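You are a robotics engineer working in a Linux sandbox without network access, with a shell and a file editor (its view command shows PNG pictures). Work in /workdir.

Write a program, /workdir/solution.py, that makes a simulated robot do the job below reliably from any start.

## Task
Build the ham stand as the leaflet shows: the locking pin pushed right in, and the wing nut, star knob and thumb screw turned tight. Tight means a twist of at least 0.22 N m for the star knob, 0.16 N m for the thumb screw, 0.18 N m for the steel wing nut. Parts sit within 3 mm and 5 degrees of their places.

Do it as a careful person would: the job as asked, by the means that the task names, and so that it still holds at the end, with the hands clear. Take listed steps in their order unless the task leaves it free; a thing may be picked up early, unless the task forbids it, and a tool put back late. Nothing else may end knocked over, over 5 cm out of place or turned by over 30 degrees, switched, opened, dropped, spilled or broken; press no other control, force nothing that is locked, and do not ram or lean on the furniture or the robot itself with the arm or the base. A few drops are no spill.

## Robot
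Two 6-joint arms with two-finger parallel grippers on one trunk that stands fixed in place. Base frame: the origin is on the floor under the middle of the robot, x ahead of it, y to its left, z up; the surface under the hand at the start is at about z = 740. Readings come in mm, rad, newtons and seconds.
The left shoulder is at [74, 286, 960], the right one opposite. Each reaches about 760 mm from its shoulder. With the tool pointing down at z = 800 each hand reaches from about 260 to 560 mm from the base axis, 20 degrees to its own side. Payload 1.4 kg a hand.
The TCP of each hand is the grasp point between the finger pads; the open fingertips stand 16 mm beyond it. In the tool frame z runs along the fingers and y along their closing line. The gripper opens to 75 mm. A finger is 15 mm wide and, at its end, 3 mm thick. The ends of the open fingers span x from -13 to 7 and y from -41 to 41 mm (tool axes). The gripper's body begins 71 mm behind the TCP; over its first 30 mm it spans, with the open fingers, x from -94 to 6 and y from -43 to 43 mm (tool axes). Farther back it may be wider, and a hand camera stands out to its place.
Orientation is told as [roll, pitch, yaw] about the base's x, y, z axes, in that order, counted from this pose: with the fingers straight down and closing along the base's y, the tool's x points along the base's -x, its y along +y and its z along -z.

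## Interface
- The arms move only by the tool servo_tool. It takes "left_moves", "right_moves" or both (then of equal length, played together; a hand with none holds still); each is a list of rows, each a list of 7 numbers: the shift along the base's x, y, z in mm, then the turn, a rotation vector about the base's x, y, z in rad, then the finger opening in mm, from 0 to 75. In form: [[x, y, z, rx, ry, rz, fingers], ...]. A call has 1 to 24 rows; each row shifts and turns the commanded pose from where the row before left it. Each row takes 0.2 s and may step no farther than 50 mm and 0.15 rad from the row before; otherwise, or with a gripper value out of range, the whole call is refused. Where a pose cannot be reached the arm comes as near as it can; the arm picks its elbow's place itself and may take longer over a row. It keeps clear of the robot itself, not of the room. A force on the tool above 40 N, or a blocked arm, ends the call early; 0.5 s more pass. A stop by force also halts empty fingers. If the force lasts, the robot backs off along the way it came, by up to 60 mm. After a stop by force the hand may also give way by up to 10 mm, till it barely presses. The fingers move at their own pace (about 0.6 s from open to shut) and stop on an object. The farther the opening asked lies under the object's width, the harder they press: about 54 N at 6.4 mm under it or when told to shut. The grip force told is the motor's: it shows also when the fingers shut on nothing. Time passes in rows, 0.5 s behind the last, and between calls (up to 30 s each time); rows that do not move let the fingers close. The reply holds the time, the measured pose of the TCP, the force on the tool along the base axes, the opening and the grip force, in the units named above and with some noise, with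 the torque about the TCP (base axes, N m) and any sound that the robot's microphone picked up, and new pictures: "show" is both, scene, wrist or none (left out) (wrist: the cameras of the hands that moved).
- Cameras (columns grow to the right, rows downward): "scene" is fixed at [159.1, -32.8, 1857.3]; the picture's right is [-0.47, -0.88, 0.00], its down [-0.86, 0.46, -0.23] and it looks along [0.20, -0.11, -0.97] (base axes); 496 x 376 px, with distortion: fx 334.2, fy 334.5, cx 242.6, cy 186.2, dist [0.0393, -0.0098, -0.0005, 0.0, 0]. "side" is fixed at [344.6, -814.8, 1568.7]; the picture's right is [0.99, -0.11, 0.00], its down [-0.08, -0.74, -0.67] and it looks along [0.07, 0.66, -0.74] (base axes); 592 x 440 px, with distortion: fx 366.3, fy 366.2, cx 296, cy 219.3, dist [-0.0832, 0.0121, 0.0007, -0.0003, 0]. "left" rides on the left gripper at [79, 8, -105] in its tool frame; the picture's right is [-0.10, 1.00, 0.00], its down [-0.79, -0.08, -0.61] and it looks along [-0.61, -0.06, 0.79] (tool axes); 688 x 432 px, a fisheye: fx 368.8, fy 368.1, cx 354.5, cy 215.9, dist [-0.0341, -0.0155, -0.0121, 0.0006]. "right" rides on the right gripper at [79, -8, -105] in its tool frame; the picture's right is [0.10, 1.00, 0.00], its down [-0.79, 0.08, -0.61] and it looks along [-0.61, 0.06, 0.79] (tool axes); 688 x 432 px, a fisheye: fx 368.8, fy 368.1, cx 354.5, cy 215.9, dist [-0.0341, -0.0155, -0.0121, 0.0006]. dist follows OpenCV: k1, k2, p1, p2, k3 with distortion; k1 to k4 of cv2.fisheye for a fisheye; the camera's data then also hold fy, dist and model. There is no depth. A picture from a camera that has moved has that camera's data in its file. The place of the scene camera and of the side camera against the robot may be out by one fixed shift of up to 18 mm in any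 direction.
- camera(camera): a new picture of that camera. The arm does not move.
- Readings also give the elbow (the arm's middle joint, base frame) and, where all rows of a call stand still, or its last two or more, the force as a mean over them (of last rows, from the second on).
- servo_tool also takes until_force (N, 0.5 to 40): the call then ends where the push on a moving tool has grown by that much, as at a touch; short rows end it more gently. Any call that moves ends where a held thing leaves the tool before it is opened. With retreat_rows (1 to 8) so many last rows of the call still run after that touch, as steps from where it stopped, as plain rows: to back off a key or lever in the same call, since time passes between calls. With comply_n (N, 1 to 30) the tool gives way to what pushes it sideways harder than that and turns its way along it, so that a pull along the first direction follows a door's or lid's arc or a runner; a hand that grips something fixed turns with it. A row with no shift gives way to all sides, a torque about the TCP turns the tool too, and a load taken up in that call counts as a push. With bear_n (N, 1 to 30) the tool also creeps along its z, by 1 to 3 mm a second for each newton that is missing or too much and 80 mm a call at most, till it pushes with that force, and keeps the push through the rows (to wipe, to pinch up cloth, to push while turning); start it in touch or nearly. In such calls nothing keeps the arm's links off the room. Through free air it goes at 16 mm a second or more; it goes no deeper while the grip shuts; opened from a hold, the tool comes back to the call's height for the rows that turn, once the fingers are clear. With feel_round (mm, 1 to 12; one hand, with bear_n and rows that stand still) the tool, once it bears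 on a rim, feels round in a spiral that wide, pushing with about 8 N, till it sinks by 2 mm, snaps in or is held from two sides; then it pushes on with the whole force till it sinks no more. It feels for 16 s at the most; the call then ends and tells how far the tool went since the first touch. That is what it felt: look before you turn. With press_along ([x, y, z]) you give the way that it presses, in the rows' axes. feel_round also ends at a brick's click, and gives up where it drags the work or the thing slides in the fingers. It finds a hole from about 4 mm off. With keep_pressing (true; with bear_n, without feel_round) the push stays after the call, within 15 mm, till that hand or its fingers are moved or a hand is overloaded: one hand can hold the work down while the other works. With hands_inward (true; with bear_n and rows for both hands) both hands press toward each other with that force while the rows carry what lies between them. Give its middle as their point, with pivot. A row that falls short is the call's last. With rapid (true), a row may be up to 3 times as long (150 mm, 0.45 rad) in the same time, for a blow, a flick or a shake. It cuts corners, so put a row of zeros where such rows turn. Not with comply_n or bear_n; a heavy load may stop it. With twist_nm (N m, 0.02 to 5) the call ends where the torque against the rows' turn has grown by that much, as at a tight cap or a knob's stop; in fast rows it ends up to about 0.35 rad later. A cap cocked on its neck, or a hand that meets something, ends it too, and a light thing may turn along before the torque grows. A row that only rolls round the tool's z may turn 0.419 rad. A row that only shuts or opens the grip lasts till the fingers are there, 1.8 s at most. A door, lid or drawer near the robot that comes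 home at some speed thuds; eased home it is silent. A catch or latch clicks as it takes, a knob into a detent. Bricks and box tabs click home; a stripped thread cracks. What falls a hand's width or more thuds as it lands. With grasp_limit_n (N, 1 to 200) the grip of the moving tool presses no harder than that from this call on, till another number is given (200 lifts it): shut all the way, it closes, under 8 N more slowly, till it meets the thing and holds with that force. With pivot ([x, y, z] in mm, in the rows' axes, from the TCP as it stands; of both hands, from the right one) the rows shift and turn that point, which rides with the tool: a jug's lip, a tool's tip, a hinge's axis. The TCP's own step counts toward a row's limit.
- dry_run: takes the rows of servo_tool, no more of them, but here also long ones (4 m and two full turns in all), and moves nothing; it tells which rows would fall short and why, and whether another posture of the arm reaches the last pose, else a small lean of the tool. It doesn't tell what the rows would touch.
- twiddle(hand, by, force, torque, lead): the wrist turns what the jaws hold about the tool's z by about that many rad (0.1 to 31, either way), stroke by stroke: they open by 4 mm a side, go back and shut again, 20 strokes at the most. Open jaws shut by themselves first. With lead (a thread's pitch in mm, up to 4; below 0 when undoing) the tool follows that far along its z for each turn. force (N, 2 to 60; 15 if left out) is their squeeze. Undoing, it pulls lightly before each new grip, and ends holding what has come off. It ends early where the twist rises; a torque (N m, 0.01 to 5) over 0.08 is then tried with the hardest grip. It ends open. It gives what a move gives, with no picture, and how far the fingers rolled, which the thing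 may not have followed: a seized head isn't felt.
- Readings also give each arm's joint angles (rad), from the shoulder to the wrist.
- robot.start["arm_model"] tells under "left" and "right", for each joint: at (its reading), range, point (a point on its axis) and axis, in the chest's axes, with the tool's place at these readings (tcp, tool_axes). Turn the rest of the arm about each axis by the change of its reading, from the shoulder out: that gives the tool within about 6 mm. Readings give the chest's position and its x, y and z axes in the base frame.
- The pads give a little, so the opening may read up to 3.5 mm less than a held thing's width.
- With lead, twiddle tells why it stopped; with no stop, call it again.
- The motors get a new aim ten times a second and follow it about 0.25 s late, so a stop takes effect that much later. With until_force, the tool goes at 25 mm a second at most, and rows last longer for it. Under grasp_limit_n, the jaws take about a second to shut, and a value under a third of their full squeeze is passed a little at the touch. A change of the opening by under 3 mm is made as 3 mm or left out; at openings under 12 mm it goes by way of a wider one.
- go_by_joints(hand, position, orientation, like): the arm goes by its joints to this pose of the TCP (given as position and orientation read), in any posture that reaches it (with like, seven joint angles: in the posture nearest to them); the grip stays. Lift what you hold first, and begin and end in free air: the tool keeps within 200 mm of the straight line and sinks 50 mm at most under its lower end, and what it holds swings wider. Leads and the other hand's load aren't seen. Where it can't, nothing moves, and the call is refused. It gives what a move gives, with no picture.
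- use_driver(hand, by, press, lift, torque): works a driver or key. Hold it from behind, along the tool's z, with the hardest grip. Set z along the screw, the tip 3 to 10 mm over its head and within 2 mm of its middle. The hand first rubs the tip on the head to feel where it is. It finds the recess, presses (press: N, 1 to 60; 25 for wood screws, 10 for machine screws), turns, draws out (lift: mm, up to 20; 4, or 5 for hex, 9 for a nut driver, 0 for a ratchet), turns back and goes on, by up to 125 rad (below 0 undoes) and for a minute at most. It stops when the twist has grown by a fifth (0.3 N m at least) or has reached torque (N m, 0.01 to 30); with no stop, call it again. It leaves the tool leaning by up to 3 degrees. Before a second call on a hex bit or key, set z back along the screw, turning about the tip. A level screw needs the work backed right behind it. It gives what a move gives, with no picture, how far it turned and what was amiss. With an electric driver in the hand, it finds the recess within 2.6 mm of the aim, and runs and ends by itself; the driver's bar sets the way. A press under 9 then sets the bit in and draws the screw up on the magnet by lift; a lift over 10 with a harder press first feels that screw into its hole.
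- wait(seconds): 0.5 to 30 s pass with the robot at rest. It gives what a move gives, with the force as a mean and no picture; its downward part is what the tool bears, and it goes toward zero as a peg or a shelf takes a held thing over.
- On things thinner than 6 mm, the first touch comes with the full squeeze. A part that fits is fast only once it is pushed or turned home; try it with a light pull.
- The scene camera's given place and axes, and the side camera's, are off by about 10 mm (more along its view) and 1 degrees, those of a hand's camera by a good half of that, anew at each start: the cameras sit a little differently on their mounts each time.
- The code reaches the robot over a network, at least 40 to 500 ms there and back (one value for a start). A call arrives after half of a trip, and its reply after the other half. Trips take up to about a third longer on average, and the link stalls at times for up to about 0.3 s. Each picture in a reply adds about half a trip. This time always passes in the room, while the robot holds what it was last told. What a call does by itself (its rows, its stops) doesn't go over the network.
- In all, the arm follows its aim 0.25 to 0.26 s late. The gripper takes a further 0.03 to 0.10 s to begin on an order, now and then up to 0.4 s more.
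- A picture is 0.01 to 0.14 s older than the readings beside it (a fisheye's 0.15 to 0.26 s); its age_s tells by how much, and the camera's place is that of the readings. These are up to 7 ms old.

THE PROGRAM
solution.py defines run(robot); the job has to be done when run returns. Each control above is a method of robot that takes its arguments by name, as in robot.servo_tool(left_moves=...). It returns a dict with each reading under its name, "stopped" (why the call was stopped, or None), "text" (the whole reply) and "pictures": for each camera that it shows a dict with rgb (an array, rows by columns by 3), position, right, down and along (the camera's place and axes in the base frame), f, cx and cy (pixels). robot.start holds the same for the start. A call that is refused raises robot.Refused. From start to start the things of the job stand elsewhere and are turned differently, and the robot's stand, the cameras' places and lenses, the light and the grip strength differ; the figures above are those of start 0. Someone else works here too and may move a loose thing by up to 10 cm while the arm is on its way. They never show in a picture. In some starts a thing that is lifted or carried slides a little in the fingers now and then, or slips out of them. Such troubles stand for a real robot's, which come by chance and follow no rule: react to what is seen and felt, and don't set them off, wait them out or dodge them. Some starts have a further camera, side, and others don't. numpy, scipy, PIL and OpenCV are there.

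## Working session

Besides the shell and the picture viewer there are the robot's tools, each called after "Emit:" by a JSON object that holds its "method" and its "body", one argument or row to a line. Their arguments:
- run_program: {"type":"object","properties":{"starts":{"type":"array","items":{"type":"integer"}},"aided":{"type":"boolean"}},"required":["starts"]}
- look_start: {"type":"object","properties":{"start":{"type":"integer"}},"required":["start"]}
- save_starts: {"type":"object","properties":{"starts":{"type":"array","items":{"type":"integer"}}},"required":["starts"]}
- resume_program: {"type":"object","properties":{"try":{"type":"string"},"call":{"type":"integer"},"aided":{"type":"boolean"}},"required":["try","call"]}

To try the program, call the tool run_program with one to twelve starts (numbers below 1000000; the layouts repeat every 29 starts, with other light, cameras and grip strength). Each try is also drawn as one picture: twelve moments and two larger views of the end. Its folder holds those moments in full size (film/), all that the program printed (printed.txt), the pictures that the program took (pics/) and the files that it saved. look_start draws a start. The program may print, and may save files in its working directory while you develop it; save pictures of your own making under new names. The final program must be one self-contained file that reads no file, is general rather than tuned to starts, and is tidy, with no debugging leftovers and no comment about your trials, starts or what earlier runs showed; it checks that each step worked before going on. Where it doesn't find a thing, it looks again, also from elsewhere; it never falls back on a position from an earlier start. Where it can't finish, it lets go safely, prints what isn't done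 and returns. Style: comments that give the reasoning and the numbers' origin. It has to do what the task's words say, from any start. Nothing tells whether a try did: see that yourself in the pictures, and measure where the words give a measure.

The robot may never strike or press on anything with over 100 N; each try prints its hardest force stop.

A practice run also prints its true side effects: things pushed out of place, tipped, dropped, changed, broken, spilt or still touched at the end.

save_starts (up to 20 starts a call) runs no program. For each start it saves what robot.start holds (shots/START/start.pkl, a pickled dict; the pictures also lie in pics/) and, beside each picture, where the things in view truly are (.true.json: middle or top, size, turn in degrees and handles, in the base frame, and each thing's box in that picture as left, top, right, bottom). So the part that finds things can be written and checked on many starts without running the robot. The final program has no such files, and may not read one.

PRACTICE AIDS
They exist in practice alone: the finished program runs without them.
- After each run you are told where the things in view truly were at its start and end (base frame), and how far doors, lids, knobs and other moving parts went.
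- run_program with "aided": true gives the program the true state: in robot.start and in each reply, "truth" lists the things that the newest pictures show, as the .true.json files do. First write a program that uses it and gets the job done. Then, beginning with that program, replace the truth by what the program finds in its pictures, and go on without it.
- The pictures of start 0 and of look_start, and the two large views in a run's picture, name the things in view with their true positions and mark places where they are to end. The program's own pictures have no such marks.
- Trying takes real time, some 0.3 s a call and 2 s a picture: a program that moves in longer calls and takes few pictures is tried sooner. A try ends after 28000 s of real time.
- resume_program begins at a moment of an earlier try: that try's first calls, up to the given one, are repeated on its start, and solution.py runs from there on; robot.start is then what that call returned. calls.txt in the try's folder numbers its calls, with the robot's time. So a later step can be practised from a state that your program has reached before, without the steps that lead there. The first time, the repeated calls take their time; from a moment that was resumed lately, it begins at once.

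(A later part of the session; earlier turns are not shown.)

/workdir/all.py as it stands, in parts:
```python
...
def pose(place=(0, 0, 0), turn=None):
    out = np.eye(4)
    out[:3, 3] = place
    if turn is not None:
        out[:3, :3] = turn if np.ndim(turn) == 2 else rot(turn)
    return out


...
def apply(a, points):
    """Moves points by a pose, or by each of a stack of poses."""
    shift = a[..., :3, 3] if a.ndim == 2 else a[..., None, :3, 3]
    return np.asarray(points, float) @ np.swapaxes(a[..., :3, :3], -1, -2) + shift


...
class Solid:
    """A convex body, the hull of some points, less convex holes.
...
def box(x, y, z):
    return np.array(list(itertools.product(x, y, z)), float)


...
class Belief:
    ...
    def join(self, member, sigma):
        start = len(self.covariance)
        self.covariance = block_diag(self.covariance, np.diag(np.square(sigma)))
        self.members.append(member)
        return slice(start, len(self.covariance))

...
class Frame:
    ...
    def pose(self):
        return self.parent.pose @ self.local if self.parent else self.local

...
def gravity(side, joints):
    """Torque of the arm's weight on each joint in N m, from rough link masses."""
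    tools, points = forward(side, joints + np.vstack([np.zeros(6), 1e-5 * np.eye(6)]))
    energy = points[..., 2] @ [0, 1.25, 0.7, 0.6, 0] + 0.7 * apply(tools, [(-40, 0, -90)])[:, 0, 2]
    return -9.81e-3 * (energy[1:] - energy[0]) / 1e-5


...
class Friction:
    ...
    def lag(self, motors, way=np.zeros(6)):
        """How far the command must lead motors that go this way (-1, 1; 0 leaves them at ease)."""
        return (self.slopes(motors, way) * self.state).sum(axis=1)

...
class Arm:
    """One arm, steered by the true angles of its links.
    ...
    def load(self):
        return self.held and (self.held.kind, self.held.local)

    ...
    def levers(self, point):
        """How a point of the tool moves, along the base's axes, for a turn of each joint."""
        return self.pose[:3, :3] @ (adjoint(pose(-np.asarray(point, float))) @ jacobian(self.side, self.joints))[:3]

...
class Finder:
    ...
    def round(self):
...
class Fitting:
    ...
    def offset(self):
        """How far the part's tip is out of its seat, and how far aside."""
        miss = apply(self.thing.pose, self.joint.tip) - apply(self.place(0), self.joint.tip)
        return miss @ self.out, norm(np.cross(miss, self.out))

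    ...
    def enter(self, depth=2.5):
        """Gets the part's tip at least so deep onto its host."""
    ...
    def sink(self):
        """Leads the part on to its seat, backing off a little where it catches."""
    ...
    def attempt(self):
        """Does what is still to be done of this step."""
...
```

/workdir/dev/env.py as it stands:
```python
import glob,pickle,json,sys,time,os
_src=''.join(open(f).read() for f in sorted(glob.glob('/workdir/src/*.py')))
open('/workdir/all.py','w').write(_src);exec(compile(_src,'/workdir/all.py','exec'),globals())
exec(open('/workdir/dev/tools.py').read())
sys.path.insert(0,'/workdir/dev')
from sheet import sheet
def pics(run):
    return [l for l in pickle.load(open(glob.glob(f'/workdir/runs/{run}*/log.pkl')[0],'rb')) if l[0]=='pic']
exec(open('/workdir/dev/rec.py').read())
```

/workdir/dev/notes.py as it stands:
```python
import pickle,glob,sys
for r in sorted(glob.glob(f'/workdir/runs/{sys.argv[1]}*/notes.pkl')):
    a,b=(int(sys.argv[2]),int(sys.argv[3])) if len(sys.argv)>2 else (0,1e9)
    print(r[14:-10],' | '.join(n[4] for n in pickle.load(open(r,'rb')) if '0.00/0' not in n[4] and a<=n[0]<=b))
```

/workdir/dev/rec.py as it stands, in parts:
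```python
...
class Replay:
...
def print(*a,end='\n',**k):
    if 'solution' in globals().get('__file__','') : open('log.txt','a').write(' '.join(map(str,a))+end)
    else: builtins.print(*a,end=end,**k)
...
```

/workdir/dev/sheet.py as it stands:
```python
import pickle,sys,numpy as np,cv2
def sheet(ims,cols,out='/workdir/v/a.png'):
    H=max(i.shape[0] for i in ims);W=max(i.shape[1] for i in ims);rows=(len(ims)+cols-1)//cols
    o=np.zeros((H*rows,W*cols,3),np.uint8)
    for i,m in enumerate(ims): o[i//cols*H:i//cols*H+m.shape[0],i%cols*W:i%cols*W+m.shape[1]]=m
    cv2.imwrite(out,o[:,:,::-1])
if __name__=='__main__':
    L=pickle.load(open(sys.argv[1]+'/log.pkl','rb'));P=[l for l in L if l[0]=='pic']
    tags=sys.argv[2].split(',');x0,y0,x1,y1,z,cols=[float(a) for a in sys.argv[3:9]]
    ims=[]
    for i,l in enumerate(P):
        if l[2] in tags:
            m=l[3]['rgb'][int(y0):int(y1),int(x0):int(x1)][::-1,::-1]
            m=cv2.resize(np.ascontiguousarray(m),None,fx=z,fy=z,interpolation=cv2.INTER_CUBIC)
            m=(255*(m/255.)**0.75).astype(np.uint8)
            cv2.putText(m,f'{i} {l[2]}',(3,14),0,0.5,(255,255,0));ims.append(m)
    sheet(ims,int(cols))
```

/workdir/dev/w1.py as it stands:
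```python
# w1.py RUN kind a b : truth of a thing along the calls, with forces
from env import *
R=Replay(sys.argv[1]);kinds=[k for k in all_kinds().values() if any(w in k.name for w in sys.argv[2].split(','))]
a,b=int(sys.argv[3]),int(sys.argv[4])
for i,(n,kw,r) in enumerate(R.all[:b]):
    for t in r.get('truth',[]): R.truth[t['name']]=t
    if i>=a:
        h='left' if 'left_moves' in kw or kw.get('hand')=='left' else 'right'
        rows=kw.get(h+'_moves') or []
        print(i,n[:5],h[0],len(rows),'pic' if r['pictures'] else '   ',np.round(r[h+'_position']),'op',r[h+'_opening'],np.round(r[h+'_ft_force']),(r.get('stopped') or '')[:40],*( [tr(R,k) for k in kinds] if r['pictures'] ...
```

```bash
cd /workdir/dev; export OMP_NUM_THREADS=1; python w1.py 065_start11 pin 629 680 | cut -c1-150; sed -n '/ck hover3 call 629/,/TROUBLE/p' ../runs/065_start11/log.txt | head -24; python notes.py 065_start11 629 665
```

```text
629 servo r 14     [ 425. -121.  794.] op 21.1 [ 0. -0.  1.]  
630 servo l 24     [488. -25. 847.] op 0.0 [-3.  2.  1.]  
631 servo r 2 pic [ 425. -121.  794.] op 21.1 [-1.  0.  1.]  locking pin in board [149. -92.  42.] yaw -1 tilt 1 foot [771.0, 794.0] 
632 servo l 2 pic [489. -24. 848.] op 0.0 [-0.  1.  0.]  locking pin in board [149. -92.  42.] yaw -1 tilt 1 foot [771.0, 794.0] 
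633 servo r 12     [ 435. -123.  794.] op 21.1 [-2.  0.  0.]  
634 servo r 3     [ 436. -124.  794.] op 21.1 [-0.  1. -0.]  
635 servo r 24     [ 439. -126.  790.] op 21.1 [-5. -1.  2.]  
636 servo r 2 pic [ 439. -125.  790.] op 21.1 [-1.  1. -0.]  locking pin in board [151. -79.  37.] yaw 0 tilt 2 foot [765.0, 790.0] 
637 servo l 2 pic [490. -24. 848.] op 0.0 [-0.  0.  0.]  locking pin in board [151. -79.  37.] yaw 0 tilt 2 foot [765.0, 790.0] 
638 servo r 6     [ 431. -121.  796.] op 21.1 [ 2.  0. -2.]  
639 servo r 2 pic [ 431. -121.  795.] op 21.1 [ 0.  1. -0.]  locking pin in board [150. -85.  44.] yaw -1 tilt 1 foot [773.0, 796.0] 
640 servo l 2 pic [490. -24. 848.] op 0.0 [-2. -0.  0.]  locking pin in board [150. -85.  44.] yaw -1 tilt 1 foot [773.0, 796.0] 
641 servo r 6     [ 433. -124.  793.] op 21.1 [-3. -2. -0.]  
642 servo r 3     [ 433. -124.  794.] op 21.1 [-1.  0.  0.]  
643 servo r 3     [ 435. -122.  795.] op 21.1 [-0. -0. -0.]  
644 servo r 24     [ 440. -123.  794.] op 21.1 [-8. -1.  6.]  
645 servo r 2 pic [ 440. -123.  795.] op 21.1 [-5.  0.  4.]  locking pin in board [150. -78.  43.] yaw -1 tilt 1 foot [772.0, 795.0] 
646 servo l 2 pic [490. -24. 849.] op 0.0 [ 0.  0. -1.]  locking pin in board [149. -78.  43.] yaw -1 tilt 1 foot [772.0, 795.0] 
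647 servo r 6     [ 431. -120.  794.] op 21.1 [ 2.  0. -2.]  
648 servo r 2 pic [ 432. -120.  795.] op 21.1 [ 0. -1.  0.]  locking pin in board [149. -85.  43.] yaw -1 tilt 1 foot [772.0, 795.0] 
649 servo l 2 pic [491. -24. 849.] op 0.0 [ 0.  0. -0.]  locking pin in board [149. -85.  43.] yaw -1 tilt 1 foot [772.0, 795.0] 
650 servo r 6     [ 434. -123.  793.] op 21.1 [-3. -0. -0.]  
651 servo r 3     [ 437. -123.  795.] op 21.1 [0. 0. 1.]  
652 servo r 3     [ 436. -123.  795.] op 21.1 [ 0. -1.  2.]  
653 servo r 3     [ 436. -122.  795.] op 21.1 [-1. -0.  2.]  
654 servo r 3     [ 436. -123.  794.] op 21.1 [-2. -0.  1.]  
655 servo r 24     [ 438. -121.  790.] op 21.1 [-5. -2.  1.]  
656 servo r 2 pic [ 438. -122.  790.] op 21.1 [-0.  1. -0.]  locking pin in board [151. -79.  37.] yaw -1 tilt 2 foot [764.0, 790.0] 
657 servo l 2 pic [491. -25. 850.] op 0.0 [-1.  1. -0.]  locking pin in board [151. -79.  37.] yaw -1 tilt 2 foot [764.0, 790.0] 
658 servo r 6     [ 431. -118.  796.] op 21.1 [ 2.  1. -0.]  
659 servo l 24     [506. -54. 913.] op 0.0 [-1.  1. -2.]  
660 servo l 10     [506. -12. 869.] op 0.0 [ 3. -2. -2.]  
661 servo r 2 pic [ 430. -119.  795.] op 21.1 [-2. -1.  0.]  locking pin in board [148. -87.  44.] yaw -2 tilt 0 foot [773.0, 795.0] 
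662 servo l 2 pic [505. -12. 867.] op 0.0 [-1. -0. -1.]  locking pin in board [148. -87.  44.] yaw -2 tilt 0 foot [773.0, 795.0] 
663 servo r 6     [ 434. -124.  794.] op 21.1 [-3. -1.  2.]  
664 servo r 3     [ 434. -122.  795.] op 21.1 [ 0.  0. -1.]  
665 servo r 3     [ 434. -120.  794.] op 21.1 [ 0. -0. -0.]  
666 servo r 3     [ 434. -122.  795.] op 21.1 [ 0.  0. -0.]  
667 servo r 3     [ 434. -120.  794.] op 21.1 [ 0.  0. -0.]  
668 servo r 24     [ 439. -122.  792.] op 21.1 [-3. -0.  1.]  
669 servo r 2 pic [ 438. -121.  792.] op 21.1 [-0. -0. -0.]  locking pin in board [149. -79.  39.] yaw -1 tilt 2 foot [767.0, 792.0] 
670 servo l 2 pic [505. -13. 868.] op 0.0 [ 1. -1.  0.]  locking pin in board [149. -79.  39.] yaw -1 tilt 2 foot [767.0, 792.0] 
671 servo r 5     [ 430. -118.  796.] op 21.1 [ 2.  0. -1.]  
672 servo r 3     [ 430. -120.  795.] op 21.1 [ 0.  0. -1.]  
673 servo r 3     [ 427. -122.  793.] op 21.1 [ 1. -1. -0.]  
674 servo r 3     [ 429. -121.  794.] op 21.1 [-1.  0. -0.]  
675 servo r 2 pic [ 429. -121.  794.] op 21.1 [ 1.  0. -1.]  locking pin in board [150. -88.  43.] yaw -3 tilt 1 foot [772.0, 795.0] 
676 servo l 2 pic [504. -14. 868.] op 0.0 [1. 0. 0.]  locking pin in board [150. -88.  43.] yaw -3 tilt 1 foot [772.0, 795.0] 
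677 servo r 7     [ 432. -123.  794.] op 21.1 [-1. -1.  1.]  
678 servo r 3     [ 436. -120.  797.] op 21.1 [ 1.  0. -0.]  
679 servo r 3     [ 435. -120.  797.] op 21.1 [ 0. -0. -0.]  
[629] t=1141  == ck hover3 call 629
helper cost 2.4531397500920993
  aimed [63.8  0.3]
enter 0 0.6 7.4
  aimed [64.7  1. ]
enter 1 -1.3 1.0
  aimed [63.4  0.3]
enter 2 0.4 7.6
helper cost 5.15211054832165
  aimed [64.2  0.4]
enter 3 0.3 5.0
  aimed [63.7  0. ]
enter 4 0.3 5.7
  aimed [64.8  0.6]
enter 5 0.5 6.3
helper cost 4.455182006809916
  aimed [63.9  0.8]
enter 6 0.9 5.0
  aimed [63.7  0.5]
enter 7 0.9 6.8
  aimed [65.3  0.9]
enter 8 0.6 5.5
helper cost 4.145320256587769
  aimed [64.3  0.6]
065_start11 r631: pin 0.67/31/1 d1.1/0.5 | r631:oard 0.52/508/2 d1.2/0.1 | r631:oard 0.52/509/0 d1.3/0.1 | l632:oard 0.58/502/22 d2.4/0.3 | l632:oard 0.61/501/1 d2.6/0.5 | l632: pin 0.85/46/1 d1.0/0.5 | r636: pin 0.62/28/0 d0.3/0.7 | r636:oard 0.50/504/6 d2.0/0.5 | r636:oard 0.50/503/0 d2.4/0.7 | l637:oard 0.61/499/2 d0.3/0.2 | l637: pin 0.84/42/1 d0.6/0.2 | r639: pin 0.70/31/1 d1.0/0.9 | r639:oard 0.51/515/3 d1.4/0.2 | r639:oard 0.51/517/0 d1.6/0.2 | l640:oard 0.62/487/1 d0.4/0.0 | l640: pin 0.85/44/3 d1.0/0.5 | r645: pin 0.67/30/0 d0.5/0.5 | r645:oard 0.50/514/3 d1.0/0.3 | r645:oard 0.50/512/0 d1.2/0.6 | l646:oard 0.60/497/2 d0.3/0.2 | l646: pin 0.82/43/2 d0.7/0.1 | r648: pin 0.70/31/1 d0.8/1.8 | r648:oard 0.51/510/1 d0.9/0.1 | r648:oard 0.51/510/0 d1.0/0.1 | l649:oard 0.61/494/1 d0.4/0.0 | l649: pin 0.79/45/13 d1.2/1.2 | r656: pin 0.63/29/0 d0.5/0.3 | r656:oard 0.50/495/7 d3.0/0.1 | r656:oard 0.51/507/14 d8.0/0.4 | l657:oard 0.62/502/5 d0.7/0.2 | l657: pin 0.73/42/3 d0.7/0.5 | r661: pin 0.68/30/1 d0.9/1.8 | r661:oard 0.50/526/7 d2.8/0.4 | r661:oard 0.50/527/0 d2.9/0.5 | l662:oard 0.62/364/3 d2.1/0.4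 | l662: pin 0.48/46/8 d1.2/1.1 | l662: pin 0.54/46/1 d2.7/1.6
```

```bash
cd /workdir/dev; export OMP_NUM_THREADS=1; cat > w10.py <<'E'
# replay from a checkpoint, printing joint commands
from env import *
run,tag,stop=sys.argv[1],sys.argv[2],int(sys.argv[3])
R=Replay(run);W=load(f'/workdir/runs/{run}/ck_{tag}.pkl',R);R.log=R.all[:W.ckcall+1];R.all=R.all[:stop]
W.bench.top=Solid(box(*W.bench.area.T,(0,2000)));step=W.steps[W.done];o=Arm.follow
def follow(s,path,*a,**k):
    m0,c0,j0=s.motors,s.command,s.joints;r=o(s,path,*a,**k)
    if s is step.arm: print(len(R.log)-1,len(path),'want',((path[-1]-j0)*1000).round(),'got',((s.joints-j0)*1000).round(),'mot',((s.motors-m0)*1000).round(),'cmd-mot',((s.command-s.motors)*1000).round(),s.force,np.round(step.offset(),1))
    return r
Arm.follow=follow
a=step.arm;print(a.joints,gravity(a.side,a.joints),'lag+',a.friction.lag(a.motors,1).round(3),'lag-',a.friction.lag(a.motors,-1).round(3));print(a.levers(apply(step.thing.local,step.joint.tip)).round(), a.pose.round(2),a.errors.reshape(4,6))
try: step.enter();step.sink()
except EndOfLog: pass
E
python w10.py 065_start11 hover3 670; cat s2.txt | grep dy | cut -c1-400; tail -4 s2.txt
```

```text
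[ 0.56   0.425  2.331 -0.317  1.944  0.41 ] [-0.     7.278  3.811  0.909 -0.138 -0.   ] lag+ [0.015 0.009 0.014 0.034 0.005 0.021] lag- [-0.003 -0.029 -0.015 -0.004 -0.02   0.003]
[[-175. -150. -354. -181.   65.   -0.]
 [ 442.  -94. -222. -114. -210.   -8.]
 [  -0. -447. -339. -191.   66.   -0.]] [[  -0.71   -0.01    0.7   420.69]
 [  -0.01    1.      0.01 -126.  ]
 [  -0.7     0.     -0.71  790.7 ]
 [   0.      0.      0.      1.  ]] [[ 0.001 -0.01   0.001  0.027 -0.017 -0.007]
 [ 0.003  0.001  0.001  0.001  0.     0.001]
 [ 0.     0.001  0.     0.005  0.015  0.   ]
 [-0.    -0.    -0.    -0.    -0.     0.   ]]
log ends/differs at 792 servo_tool
1 58s [ 323.  607.    0. 2000.] ok 0.50 0.39 | ok 0.71 0.39 | upright dy -38 (0.42 0.02 6) (0.42 0.00 6) (0.46 -0.04 86) (0.45 -0.04 98) | ok 0.68 0.47 | ok 0.70 0.26 | ok 0.32 0.24 | ok 0.77 0.36 | ok 0.77 0.26 | ok 0.73 0.23
4 57s [ 288.  561.    0. 2000.] ok 0.52 0.36 | ok 0.70 0.38 | upright dy -12 (0.35 0.19 8) (0.35 0.16 8) (0.33 0.09 9) (0.33 0.09 10) | ok 0.76 0.35 | ok 0.74 0.27 | ok 0.34 0.20 | ok 0.76 0.38 | ok 0.75 0.23 | ok 0.66 0.19
4 57s [ 288.  561.    0. 2000.] ok 0.52 0.36 | ok 0.70 0.38 | upright dy -12 (0.35 0.19 8) (0.35 0.16 8) (0.33 0.09 9) (0.33 0.09 10) | ok 0.76 0.35 | ok 0.74 0.27 | ok 0.34 0.20 | ok 0.76 0.38 | ok 0.75 0.23 | ok 0.66 0.19
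5 56s [ 248.  653.    0. 2000.] ok 0.47 0.35 | ok 0.69 0.44 | ok 0.54 0.24 | ok 0.75 0.41 | ok 0.76 0.26 | ok 0.40 0.27 | ok 0.78 0.47 | ok 0.74 0.26 | ok 0.69 0.16
6 56s [ 186.  652.    0. 2000.] ok 0.50 0.40 | ok 0.76 0.42 | ok 0.38 0.27 | ok 0.69 0.40 | ok 0.73 0.27 | ok 0.40 0.29 | ok 0.77 0.35 | ok 0.75 0.26 | ok 0.69 0.21
7 53s [ 242.  702.    0. 2000.] ok 0.49 0.37 | ok 0.56 0.38 | ok 0.35 0.10 | ok 0.75 0.44 | ok 0.78 0.23 | ok 0.41 0.23 | ok 0.77 0.34 | ok 0.74 0.31 | ok 0.67 0.21
```

```bash
cd /workdir/dev; export OMP_NUM_THREADS=1; sed -i "s#glob.glob('/workdir/src/\*.py')#glob.glob(os.environ.get('SRC','/workdir/src')+'/*.py')#" env.py; cat > w10.py <<'E'
# replay from a checkpoint, printing joint commands
from env import *
run,tag,first,stop=sys.argv[1],sys.argv[2],int(sys.argv[3]),int(sys.argv[4])
R=Replay(run);W=load(f'/workdir/runs/{run}/ck_{tag}.pkl',R);R.log=R.all[:W.ckcall+1];R.all=R.all[:stop]
step=W.steps[W.done];o=Arm.follow;said=[]
def follow(s,path,*a,**k):
    m0,c0,j0=s.motors,s.command,s.joints;r=o(s,path,*a,**k)
    if s is step.arm and len(R.log)>first:
        if not said: said.append(1);a=s;print(a.joints,gravity(a.side,a.joints),'lag+',a.friction.lag(a.motors,1).round(3),'lag-',a.friction.lag(a.motors,-1).round(3));print(a.levers(apply(step.thing.local,step.joint.tip)).round(), a.pose.round(2),a.errors.reshape(4,6))
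        f=lambda v:' '.join(f'{x*1000:4.0f}' for x in v)
        print(len(R.log)-1,f'{len(path):2d}','want',f(path[-1]-j0),'| got',f(s.joints-j0),'| cmd-mot',f(s.command-s.motors),s.force.round(),np.round(step.offset(),1))
    return r
Arm.follow=follow
try:
    if 'hover' in tag: step.enter();step.sink()
    else: step.attempt()
except EndOfLog: pass
E
SRC=/workdir/old/src_ctx8 python w10.py 065_start11 begin3 629 672; SRC=/workdir/old/src_ctx8 python w10.py 065_start17 hover3 0 1200
```

```text
confirm locking pin 2 2 [53.2]
leg locking pin 3.4 right w 21.6 skew 0.0 direct
[ 0.575  0.432  2.309 -0.279  1.96   0.43 ] [-0.     7.365  3.842  0.882 -0.146  0.   ] lag+ [0.016 0.005 0.023 0.018 0.012 0.02 ] lag- [-0.001 -0.034 -0.003 -0.018 -0.017  0.001]
[[-178. -148. -350. -180.   66.   -0.]
 [ 445.  -96. -227. -117. -209.  -13.]
 [  -0. -450. -339. -188.   72.   -0.]] [[  -0.72   -0.      0.69  419.01]
 [  -0.01    1.     -0.   -122.12]
 [  -0.69   -0.01   -0.72  789.91]
 [   0.      0.      0.      1.  ]] [[ 0.001 -0.007 -0.003  0.028 -0.017 -0.007]
 [ 0.004  0.002  0.001  0.001  0.002  0.001]
 [ 0.     0.001  0.001  0.005  0.013  0.   ]
 [-0.     0.     0.     0.     0.    -0.   ]]
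629 36 want  435  -28  215 -801 1154 1861 | got  436  -27  209 -792 1162 1856 | cmd-mot   16    5   23  -18   11    1 [ 0. -0.  1.] [71.9  0.6]
helper cost 2.4531397500920993
633 10 want  -24   15  -16  -17  -22  -11 | got  -19   16  -15  -23  -21   -9 | cmd-mot   -6    4   -5  -12  -17   -1 [-2.  0.  0.] [64.7  2.2]
634  1 want   -5    0    0    0    0   -3 | got   -5   -0   -0    0   -0   -2 | cmd-mot   -5  -15    9    2   -4   -2 [-0.  1. -0.] [63.8  0.3]
  aimed [63.8  0.3]
635 22 want  -16   22  -40   17  -11  -13 | got  -13   21  -34   37  -19  -15 | cmd-mot   -8    6  -12    3   22    1 [-5. -1.  2.] [60.7  6. ]
enter 0 0.6 7.4
638  4 want   28  -28   52  -50   39   27 | got   28  -27   52  -55   43   32 | cmd-mot   13  -35   22  -10    8   15 [ 2.  0. -2.] [67.3  1. ]
641  4 want   -9    9  -23   26  -14   -5 | got   -7    6  -15   25  -11   -5 | cmd-mot   -7    7  -13   27  -23   -2 [-3. -2. -0.] [66.7  1.5]
642  1 want    0    0    0   -7    0   -3 | got   -0    0   -1    0   -0   -6 | cmd-mot    1  -13    5  -20   -8    1 [-1.  0.  0.] [66.4  1.2]
643  1 want    0    0    0   -6    0    3 | got   -0    0   -1   -7    0    3 | cmd-mot    3  -14    6  -14   -7   18 [-0. -0. -0.] [64.7  1. ]
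  aimed [64.7  1. ]
644 22 want  -18   26  -45   19  -13  -11 | got   -9   15  -39   40   -8  -12 | cmd-mot  -15   18  -15    3  -27    1 [-8. -1.  6.] [59.3  0.9]
enter 1 -1.3 1.0
647  4 want   13  -20   43  -24    8   32 | got   12  -17   40  -29    8   31 | cmd-mot   13  -37   21  -10    7   21 [ 2.  0. -2.] [67.   0.4]
650  4 want   -8    6  -28   43   -5    6 | got   -8    6  -26   45   -8   14 | cmd-mot   -6    5  -10   24  -19   13 [-3. -0. -0.] [65.6  1.2]
651  1 want    0    0    0   -6    3   -9 | got   -0    0   -0  -11    5  -10 | cmd-mot    2  -15    5   -7    6   -0 [0. 0. 1.] [63.2  1.3]
652  1 want    0    3    0    0    0    0 | got   -0    1   -0   -0   -0   -0 | cmd-mot    3    7    5    9   -5    8 [ 0. -1.  2.] [63.3  1.1]
653  1 want    0    2    0    0    0    0 | got   -0    0   -1    0   -0    0 | cmd-mot    3    8    6    8   -8    7 [-1. -0.  2.] [62.9  1.4]
654  1 want    0    3    0    0    0    0 | got   -0    4   -0   -0   -0    0 | cmd-mot    4    6    5    9   -6    8 [-2. -0.  1.] [63.4  0.3]
  aimed [63.4  0.3]
655 22 want  -16   19  -40   20  -12  -11 | got   -3   21  -40   48  -14  -13 | cmd-mot  -18    5  -10  -41   11    0 [-5. -2.  1.] [61.8  7. ]
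enter 2 0.4 7.6
658  4 want   22  -34   61  -59   31   29 | got   20  -32   54  -53   26   28 | cmd-mot   15  -37   26  -15   11   19 [ 2.  1. -0.] [67.1  0.7]
helper cost 5.1523103510710015
663  4 want   -5    7  -21   22    5   -6 | got   -6    8  -23   29   10   -3 | cmd-mot   -3    5   -3   17    5   -1 [-3. -1.  2.] [64.5  1.9]
664  1 want    0    0    0   -5   -6   -3 | got   -0    0   -0   -2   -3   -2 | cmd-mot    3  -16   11  -20  -24   -1 [ 0.  0. -1.] [64.2  1. ]
665  1 want    0    0    0    0   -4    0 | got   -0    0   -0   -1   -7    0 | cmd-mot    6  -16   11    2  -19    8 [ 0. -0. -0.] [64.5  1. ]
666  1 want    0    0    0    0    4    0 | got   -0    0   -0    0   10    0 | cmd-mot    4  -15   11   -1    2    8 [ 0.  0. -0.] [63.8  1.4]
667  1 want    0    0    0    0   -6    0 | got   -0    0   -0    0   -7    0 | cmd-mot    6  -16   11   -0  -21    9 [ 0.  0. -0.] [64.2  0.4]
  aimed [64.2  0.4]
668 22 want  -15   22  -37    7   -8  -14 | got   -8   21  -28   18   -8  -17 | cmd-mot  -10    7  -12    8    8    3 [-3. -0.  1.] [59.8  4.4]
enter 3 0.3 5.0
671  3 want   19  -27   56  -53   26   22 | got   24  -28   53  -51   31   28 | cmd-mot    9  -35   28  -19    0   14 [ 2.  0. -1.] [67.9  2.6]
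log ends/differs at 672 servo_tool
[1.132 1.071 1.058 0.569 2.253 0.913] [-0.    12.659  5.272  0.571 -0.283  0.   ] lag+ [0.    0.017 0.02  0.013 0.016 0.008] lag- [-0.01  -0.036  0.002 -0.015 -0.02  -0.012]
[[-482.  -73. -127.  -94.  129.    1.]
 [-398.  157.  271.  200.  135.   14.]
 [  -0. -586. -354. -114.  141.    0.]] [[  -0.7     0.06    0.71  369.81]
 [   0.04    1.     -0.03 -177.35]
 [  -0.71    0.01   -0.7   792.99]
 [   0.      0.      0.      1.  ]] [[ 0.015 -0.013 -0.007 -0.028 -0.011  0.023]
 [ 0.     0.001  0.    -0.     0.     0.   ]
 [ 0.     0.001  0.002  0.006  0.011  0.   ]
 [ 0.     0.     0.     0.     0.    -0.   ]]
1139  1 want   -7   11    0    0    0    0 | got   -7    4    2   -2    1    2 | cmd-mot  -10   20    9    1   -3   -3 [-1.  2.  0.] [68.3  3.5]
1140  1 want    0    6    0    0    0   -2 | got    2    8   -2    3    1   -3 | cmd-mot   -6   15   14   -4   -3  -11 [-1.  2.  1.] [69.6  0.7]
helper cost 1.9682546815391613
1144  8 want   -8    7  -37   33    3   27 | got   -6    8  -26   39    7   33 | cmd-mot  -12   15   -9    8   11    5 [-2.  6.  0.] [66.9  5.8]
1145  1 want    0    0    0  -26    9  -10 | got    0   -0   -2  -17    7   -7 | cmd-mot   -6  -11    5  -26   15  -16 [-0.  2. -1.] [64.2  1.2]
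1146  1 want    0    0    0   -5    0    0 | got    1    0   -2   -3    0    1 | cmd-mot   -7  -12    6  -24   -5   -5 [-1.  2. -0.] [64.1  0.5]
  aimed [64.1  0.5]
1147 22 want  -21   22  -51   22  -19  -21 | got  -12   25  -62   43  -17  -19 | cmd-mot  -19   12    5  -16  -26  -16 [-4.  3.  2.] [58.4  1.4]
enter 0 -1.8 2.4
1150  4 want   18  -51  109  -71   17   14 | got   18  -39   84  -57   18   23 | cmd-mot   -1  -50   38  -35   12   -2 [ 3. -6. -2.] [67.1  1.8]
1153  3 want   -6   14  -34   36   -7    6 | got   -6    7  -11   25  -14    8 | cmd-mot  -11   17  -13    9  -18   -1 [-2.  4. -0.] [66.5  3.7]
1154  1 want    0    0    0  -15   11  -10 | got    2   -1    1  -18   13  -12 | cmd-mot   -8  -14    9  -23   12  -17 [-0.  1.  0.] [63.8  0.9]
  aimed [63.8  0.9]
1155 22 want  -19   31  -68   37  -13  -11 | got  -12   30  -67   41  -13  -16 | cmd-mot  -18   15   -5    1  -22  -13 [-5.  6.  2.] [57.4  2.2]
enter 1 -1.3 4.0
1158  4 want   15  -23   44    0   14   43 | got   16  -38   70  -32   18   28 | cmd-mot   -3  -31   -3   38   10   19 [ 2. -4. -1.] [67.6  4.4]
1159  1 want    0    0    0   18  -11   13 | got   -2   -0    2    8   -7   -1 | cmd-mot   -6   -6  -10   37  -28   28 [-0.  0. -1.] [68.8  1.4]
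1162  5 want   -5   21  -39   22    1   11 | got   -6   21  -35   27   -5   16 | cmd-mot  -12   23  -26   27   15   17 [-2.  4.  0.] [65.7  3.6]
1163  1 want    0    0    0  -16    9   -9 | got    1   -2    0  -22   12  -10 | cmd-mot   -8   -4  -12    5   10    1 [-0. -1. -0.] [62.6  2.5]
1164  1 want    0    0    0   11   -4    4 | got    0   -1    1    2   -6    4 | cmd-mot   -7   -6  -12   42  -23   21 [ 0. -2. -1.] [63.5  2.2]
1165  1 want    0    0    0   10    0    2 | got    0    0   -1    9    1    5 | cmd-mot   -7   -7  -10   37   -7   18 [ 1. -2. -0.] [64.4  0.6]
  aimed [64.4  0.6]
1166 22 want  -18   25  -49   14   -8  -24 | got  -12   28  -59   36   -8  -23 | cmd-mot  -18   20  -14   15  -25   -1 [-4.  6.  1.] [57.6  0.6]
enter 2 -1.2 2.2
1169  4 want   15  -35   73  -35   12   33 | got   13  -38   70  -23    6   43 | cmd-mot   -0  -33    4   -5   17   11 [ 2. -5. -1.] [68.5  1.6]
helper cost 3.9761730619124593
1174  5 want   -7   13  -24    2  -14  -20 | got   -5   14  -24   15  -13  -16 | cmd-mot  -12   24  -23   16  -22  -10 [-2.  5.  0.] [66.3  3.1]
1175  1 want    0    0    0  -15    3   -3 | got    2   -0    0  -11    3    0 | cmd-mot   -8   -4  -10  -12   14  -12 [-1.  1.  0.] [65.6  0.4]
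  aimed [65.6  0.4]
1176 22 want  -20   23  -46    5  -11  -25 | got  -16   30  -58   25  -19  -22 | cmd-mot  -16   17  -11    1  -14  -12 [-4.  5.  1.] [57.7  3.1]
enter 3 0.3 5.6
1179  3 want   16  -61  123  -86   23    4 | got   13  -61  117  -87   18   12 | cmd-mot    2  -33    8   -9   20    4 [ 2. -5. -1.] [66.3  1.9]
1180  1 want    0    0    0    9   -5  -10 | got   -0    1    3   12   -2   -5 | cmd-mot   -3   -7   -9   19  -20  -19 [-1. -0.  0.] [68.1  2.7]
1181  1 want    0    0    0  -11    0   -7 | got   -1    1   -0   -8    0   -3 | cmd-mot   -3   -5   -5  -14   -1  -20 [-1.  1. -1.] [67.   1.2]
1184  2 want   -1   16  -33   29   -5    7 | got   -4   21  -38   26   -8    8 | cmd-mot   -6   19  -15   22  -17    2 [-2.  6. -0.] [62.6  1.5]
1185  1 want    3    0    0    0   10    0 | got    5   -0   -1    5    5    3 | cmd-mot    2   -7   -2   -0   23  -10 [-1.  3.  0.] [64.4  0.9]
1186  1 want    0    0    0    0    5    0 | got   -0   -0    2   -3    5    0 | cmd-mot   -2   -8   -6   -1   20   -8 [ 1. -1. -1.] [63.5  0.1]
  aimed [63.5  0.1]
1187 22 want  -18   18  -39    8  -15  -24 | got   -9   18  -38    3  -20  -28 | cmd-mot  -17   21  -18   17  -12  -14 [-3.  2.  0.] [58.3  5.8]
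enter 4 0.2 7.5
1190  4 want   10  -30   56   -5   15   38 | got   10  -27   45  -10   16   36 | cmd-mot    2  -39   20  -13   20    6 [ 3. -4. -1.] [66.3  4.9]
1191  1 want    0    0    0   22   -5    6 | got   -2    1   -2   23   -4    5 | cmd-mot   -1  -12    6   15  -17    6 [ 0.  0. -0.] [68.4  0.6]
1194  4 want   -4   -1    5  -21   -1  -13 | got   -4   -2    3  -18   -5  -13 | cmd-mot   -8  -37   19  -18  -13  -15 [ 1. -5. -1.] [64.9  1.3]
1195  1 want   -4    0    0    0   -5   -4 | got   -3    0    4   -6   -5   -5 | cmd-mot   -9  -10    1    5  -15  -13 [0. 1. 0.] [64.  1.]
1196  1 want    0    0    0    0    5    0 | got    2    0   -1    1    5    0 | cmd-mot   -5  -10   -1    7   22   -4 [-0.  1. -0.] [64.2  0.9]
1197  1 want    0    0    0    0    3    6 | got   -0   -0    0   -1    1    3 | cmd-mot   -3   -9   -3    8   24    9 [ 0. -1. -1.] [63.8  0.7]
  aimed [63.8  0.7]
1198 22 want  -16   24  -44   11   -4  -19 | got  -12   19  -42   19   -7  -16 | cmd-mot  -13   24  -18   15  -11  -15 [-3.  4.  1.] [57.1  1.3]
log ends/differs at 1200 servo_tool
```

```bash
cd /workdir; cat dev/s2.txt; wc -l src/*.py; ps aux | grep python | head
```

```text
0 60s [ 231.  515.    0. 2000.] ok 0.51 0.37 | ok 0.54 0.43 | ok 0.42 0.31 | ok 0.73 0.47 | ok 0.71 0.28 | ok 0.37 0.26 | ok 0.74 0.39 | ok 0.77 0.31 | ok 0.55 0.26
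1 58s [ 323.  607.    0. 2000.] ok 0.50 0.39 | ok 0.71 0.39 | upright dy -38 (0.42 0.02 6) (0.42 0.00 6) (0.46 -0.04 86) (0.45 -0.04 98) | ok 0.68 0.47 | ok 0.70 0.26 | ok 0.32 0.24 | ok 0.77 0.36 | ok 0.77 0.26 | ok 0.73 0.23
2 55s [ 203.  564.    0. 2000.] ok 0.53 0.35 | ok 0.72 0.41 | ok 0.45 0.29 | ok 0.73 0.41 | ok 0.68 0.16 | ok 0.37 0.17 | ok 0.72 0.37 | ok 0.78 0.24 | ok 0.72 0.24
3 51s [ 197.  700.    0. 2000.] ok 0.55 0.34 | ok 0.61 0.46 | ok 0.46 0.26 | ok 0.70 0.48 | ok 0.70 0.26 | ok 0.37 0.25 | ok 0.73 0.39 | ok 0.79 0.37 | ok 0.67 0.13
4 57s [ 288.  561.    0. 2000.] ok 0.52 0.36 | ok 0.70 0.38 | upright dy -12 (0.35 0.19 8) (0.35 0.16 8) (0.33 0.09 9) (0.33 0.09 10) | ok 0.76 0.35 | ok 0.74 0.27 | ok 0.34 0.20 | ok 0.76 0.38 | ok 0.75 0.23 | ok 0.66 0.19
5 56s [ 248.  653.    0. 2000.] ok 0.47 0.35 | ok 0.69 0.44 | ok 0.54 0.24 | ok 0.75 0.41 | ok 0.76 0.26 | ok 0.40 0.27 | ok 0.78 0.47 | ok 0.74 0.26 | ok 0.69 0.16
6 56s [ 186.  652.    0. 2000.] ok 0.50 0.40 | ok 0.76 0.42 | ok 0.38 0.27 | ok 0.69 0.40 | ok 0.73 0.27 | ok 0.40 0.29 | ok 0.77 0.35 | ok 0.75 0.26 | ok 0.69 0.21
7 53s [ 242.  702.    0. 2000.] ok 0.49 0.37 | ok 0.56 0.38 | ok 0.35 0.10 | ok 0.75 0.44 | ok 0.78 0.23 | ok 0.41 0.23 | ok 0.77 0.34 | ok 0.74 0.31 | ok 0.67 0.21
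8 56s [ 186.  419.    0. 2000.] holder dy 0 (0.27 -0.20 748) (0.27 -0.20 750) (0.31 -0.26 725) (0.31 -0.27 725) | ok 0.58 0.43 | upright dy 0  | ok 0.55 0.27 | hoof ring dy 0 (0.61 -0.27 854) (0.60 -0.27 869) (0.56 -0.26 836) (0.57 -0.27 872) | spiked rest dy 0 (0.24 -0.19 752) (0.23 -0.21 744) (0.22 -0.24 843) (0.20 -0.23 814) | ok 0.56 0.39 | wing nut dy 0 (0.55 -0.22 739) (0.54 -0.22 738) (0.54 -0.22 736) (0.53 -0.23 736) | thumb screw dy 0 (0.39 -0.13 659) (0.51 -0.24 849) (0.45 -0.20 711) (0.50 -0.25 850)
9 52s [ 196.  604.    0. 2000.] ok 0.46 0.32 | ok 0.73 0.32 | ok 0.47 0.21 | ok 0.71 0.34 | ok 0.75 0.20 | ok 0.40 0.23 | ok 0.72 0.20 | ok 0.73 0.24 | ok 0.63 0.04
10 60s [ 296.  762.    0. 2000.] ok 0.48 0.34 | ok 0.53 0.33 | ok 0.33 0.30 | ok 0.75 0.50 | ok 0.74 0.17 | ok 0.37 0.18 | ok 0.74 0.34 | ok 0.77 0.22 | ok 0.67 0.16
11 61s [ 274.  654.    0. 2000.] ok 0.46 0.40 | ok 0.69 0.37 | ok 0.50 0.28 | ok 0.77 0.38 | ok 0.70 0.27 | ok 0.32 0.27 | ok 0.76 0.31 | ok 0.79 0.36 | ok 0.72 0.31
   262 src/a_geometry.py
   217 src/b_parts.py
   156 src/c_vision.py
   113 src/d_belief.py
   348 src/e_arm.py
   228 src/f_bench.py
   446 src/g_search.py
   174 src/h_plans.py
   102 src/i_hands.py
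   255 src/j_fitting.py
   101 src/k_threads.py
    57 src/l_job.py
  2459 total
agent    11091  0.0  0.0   4320  2672 ?        S    23:35   0:00 grep python
```

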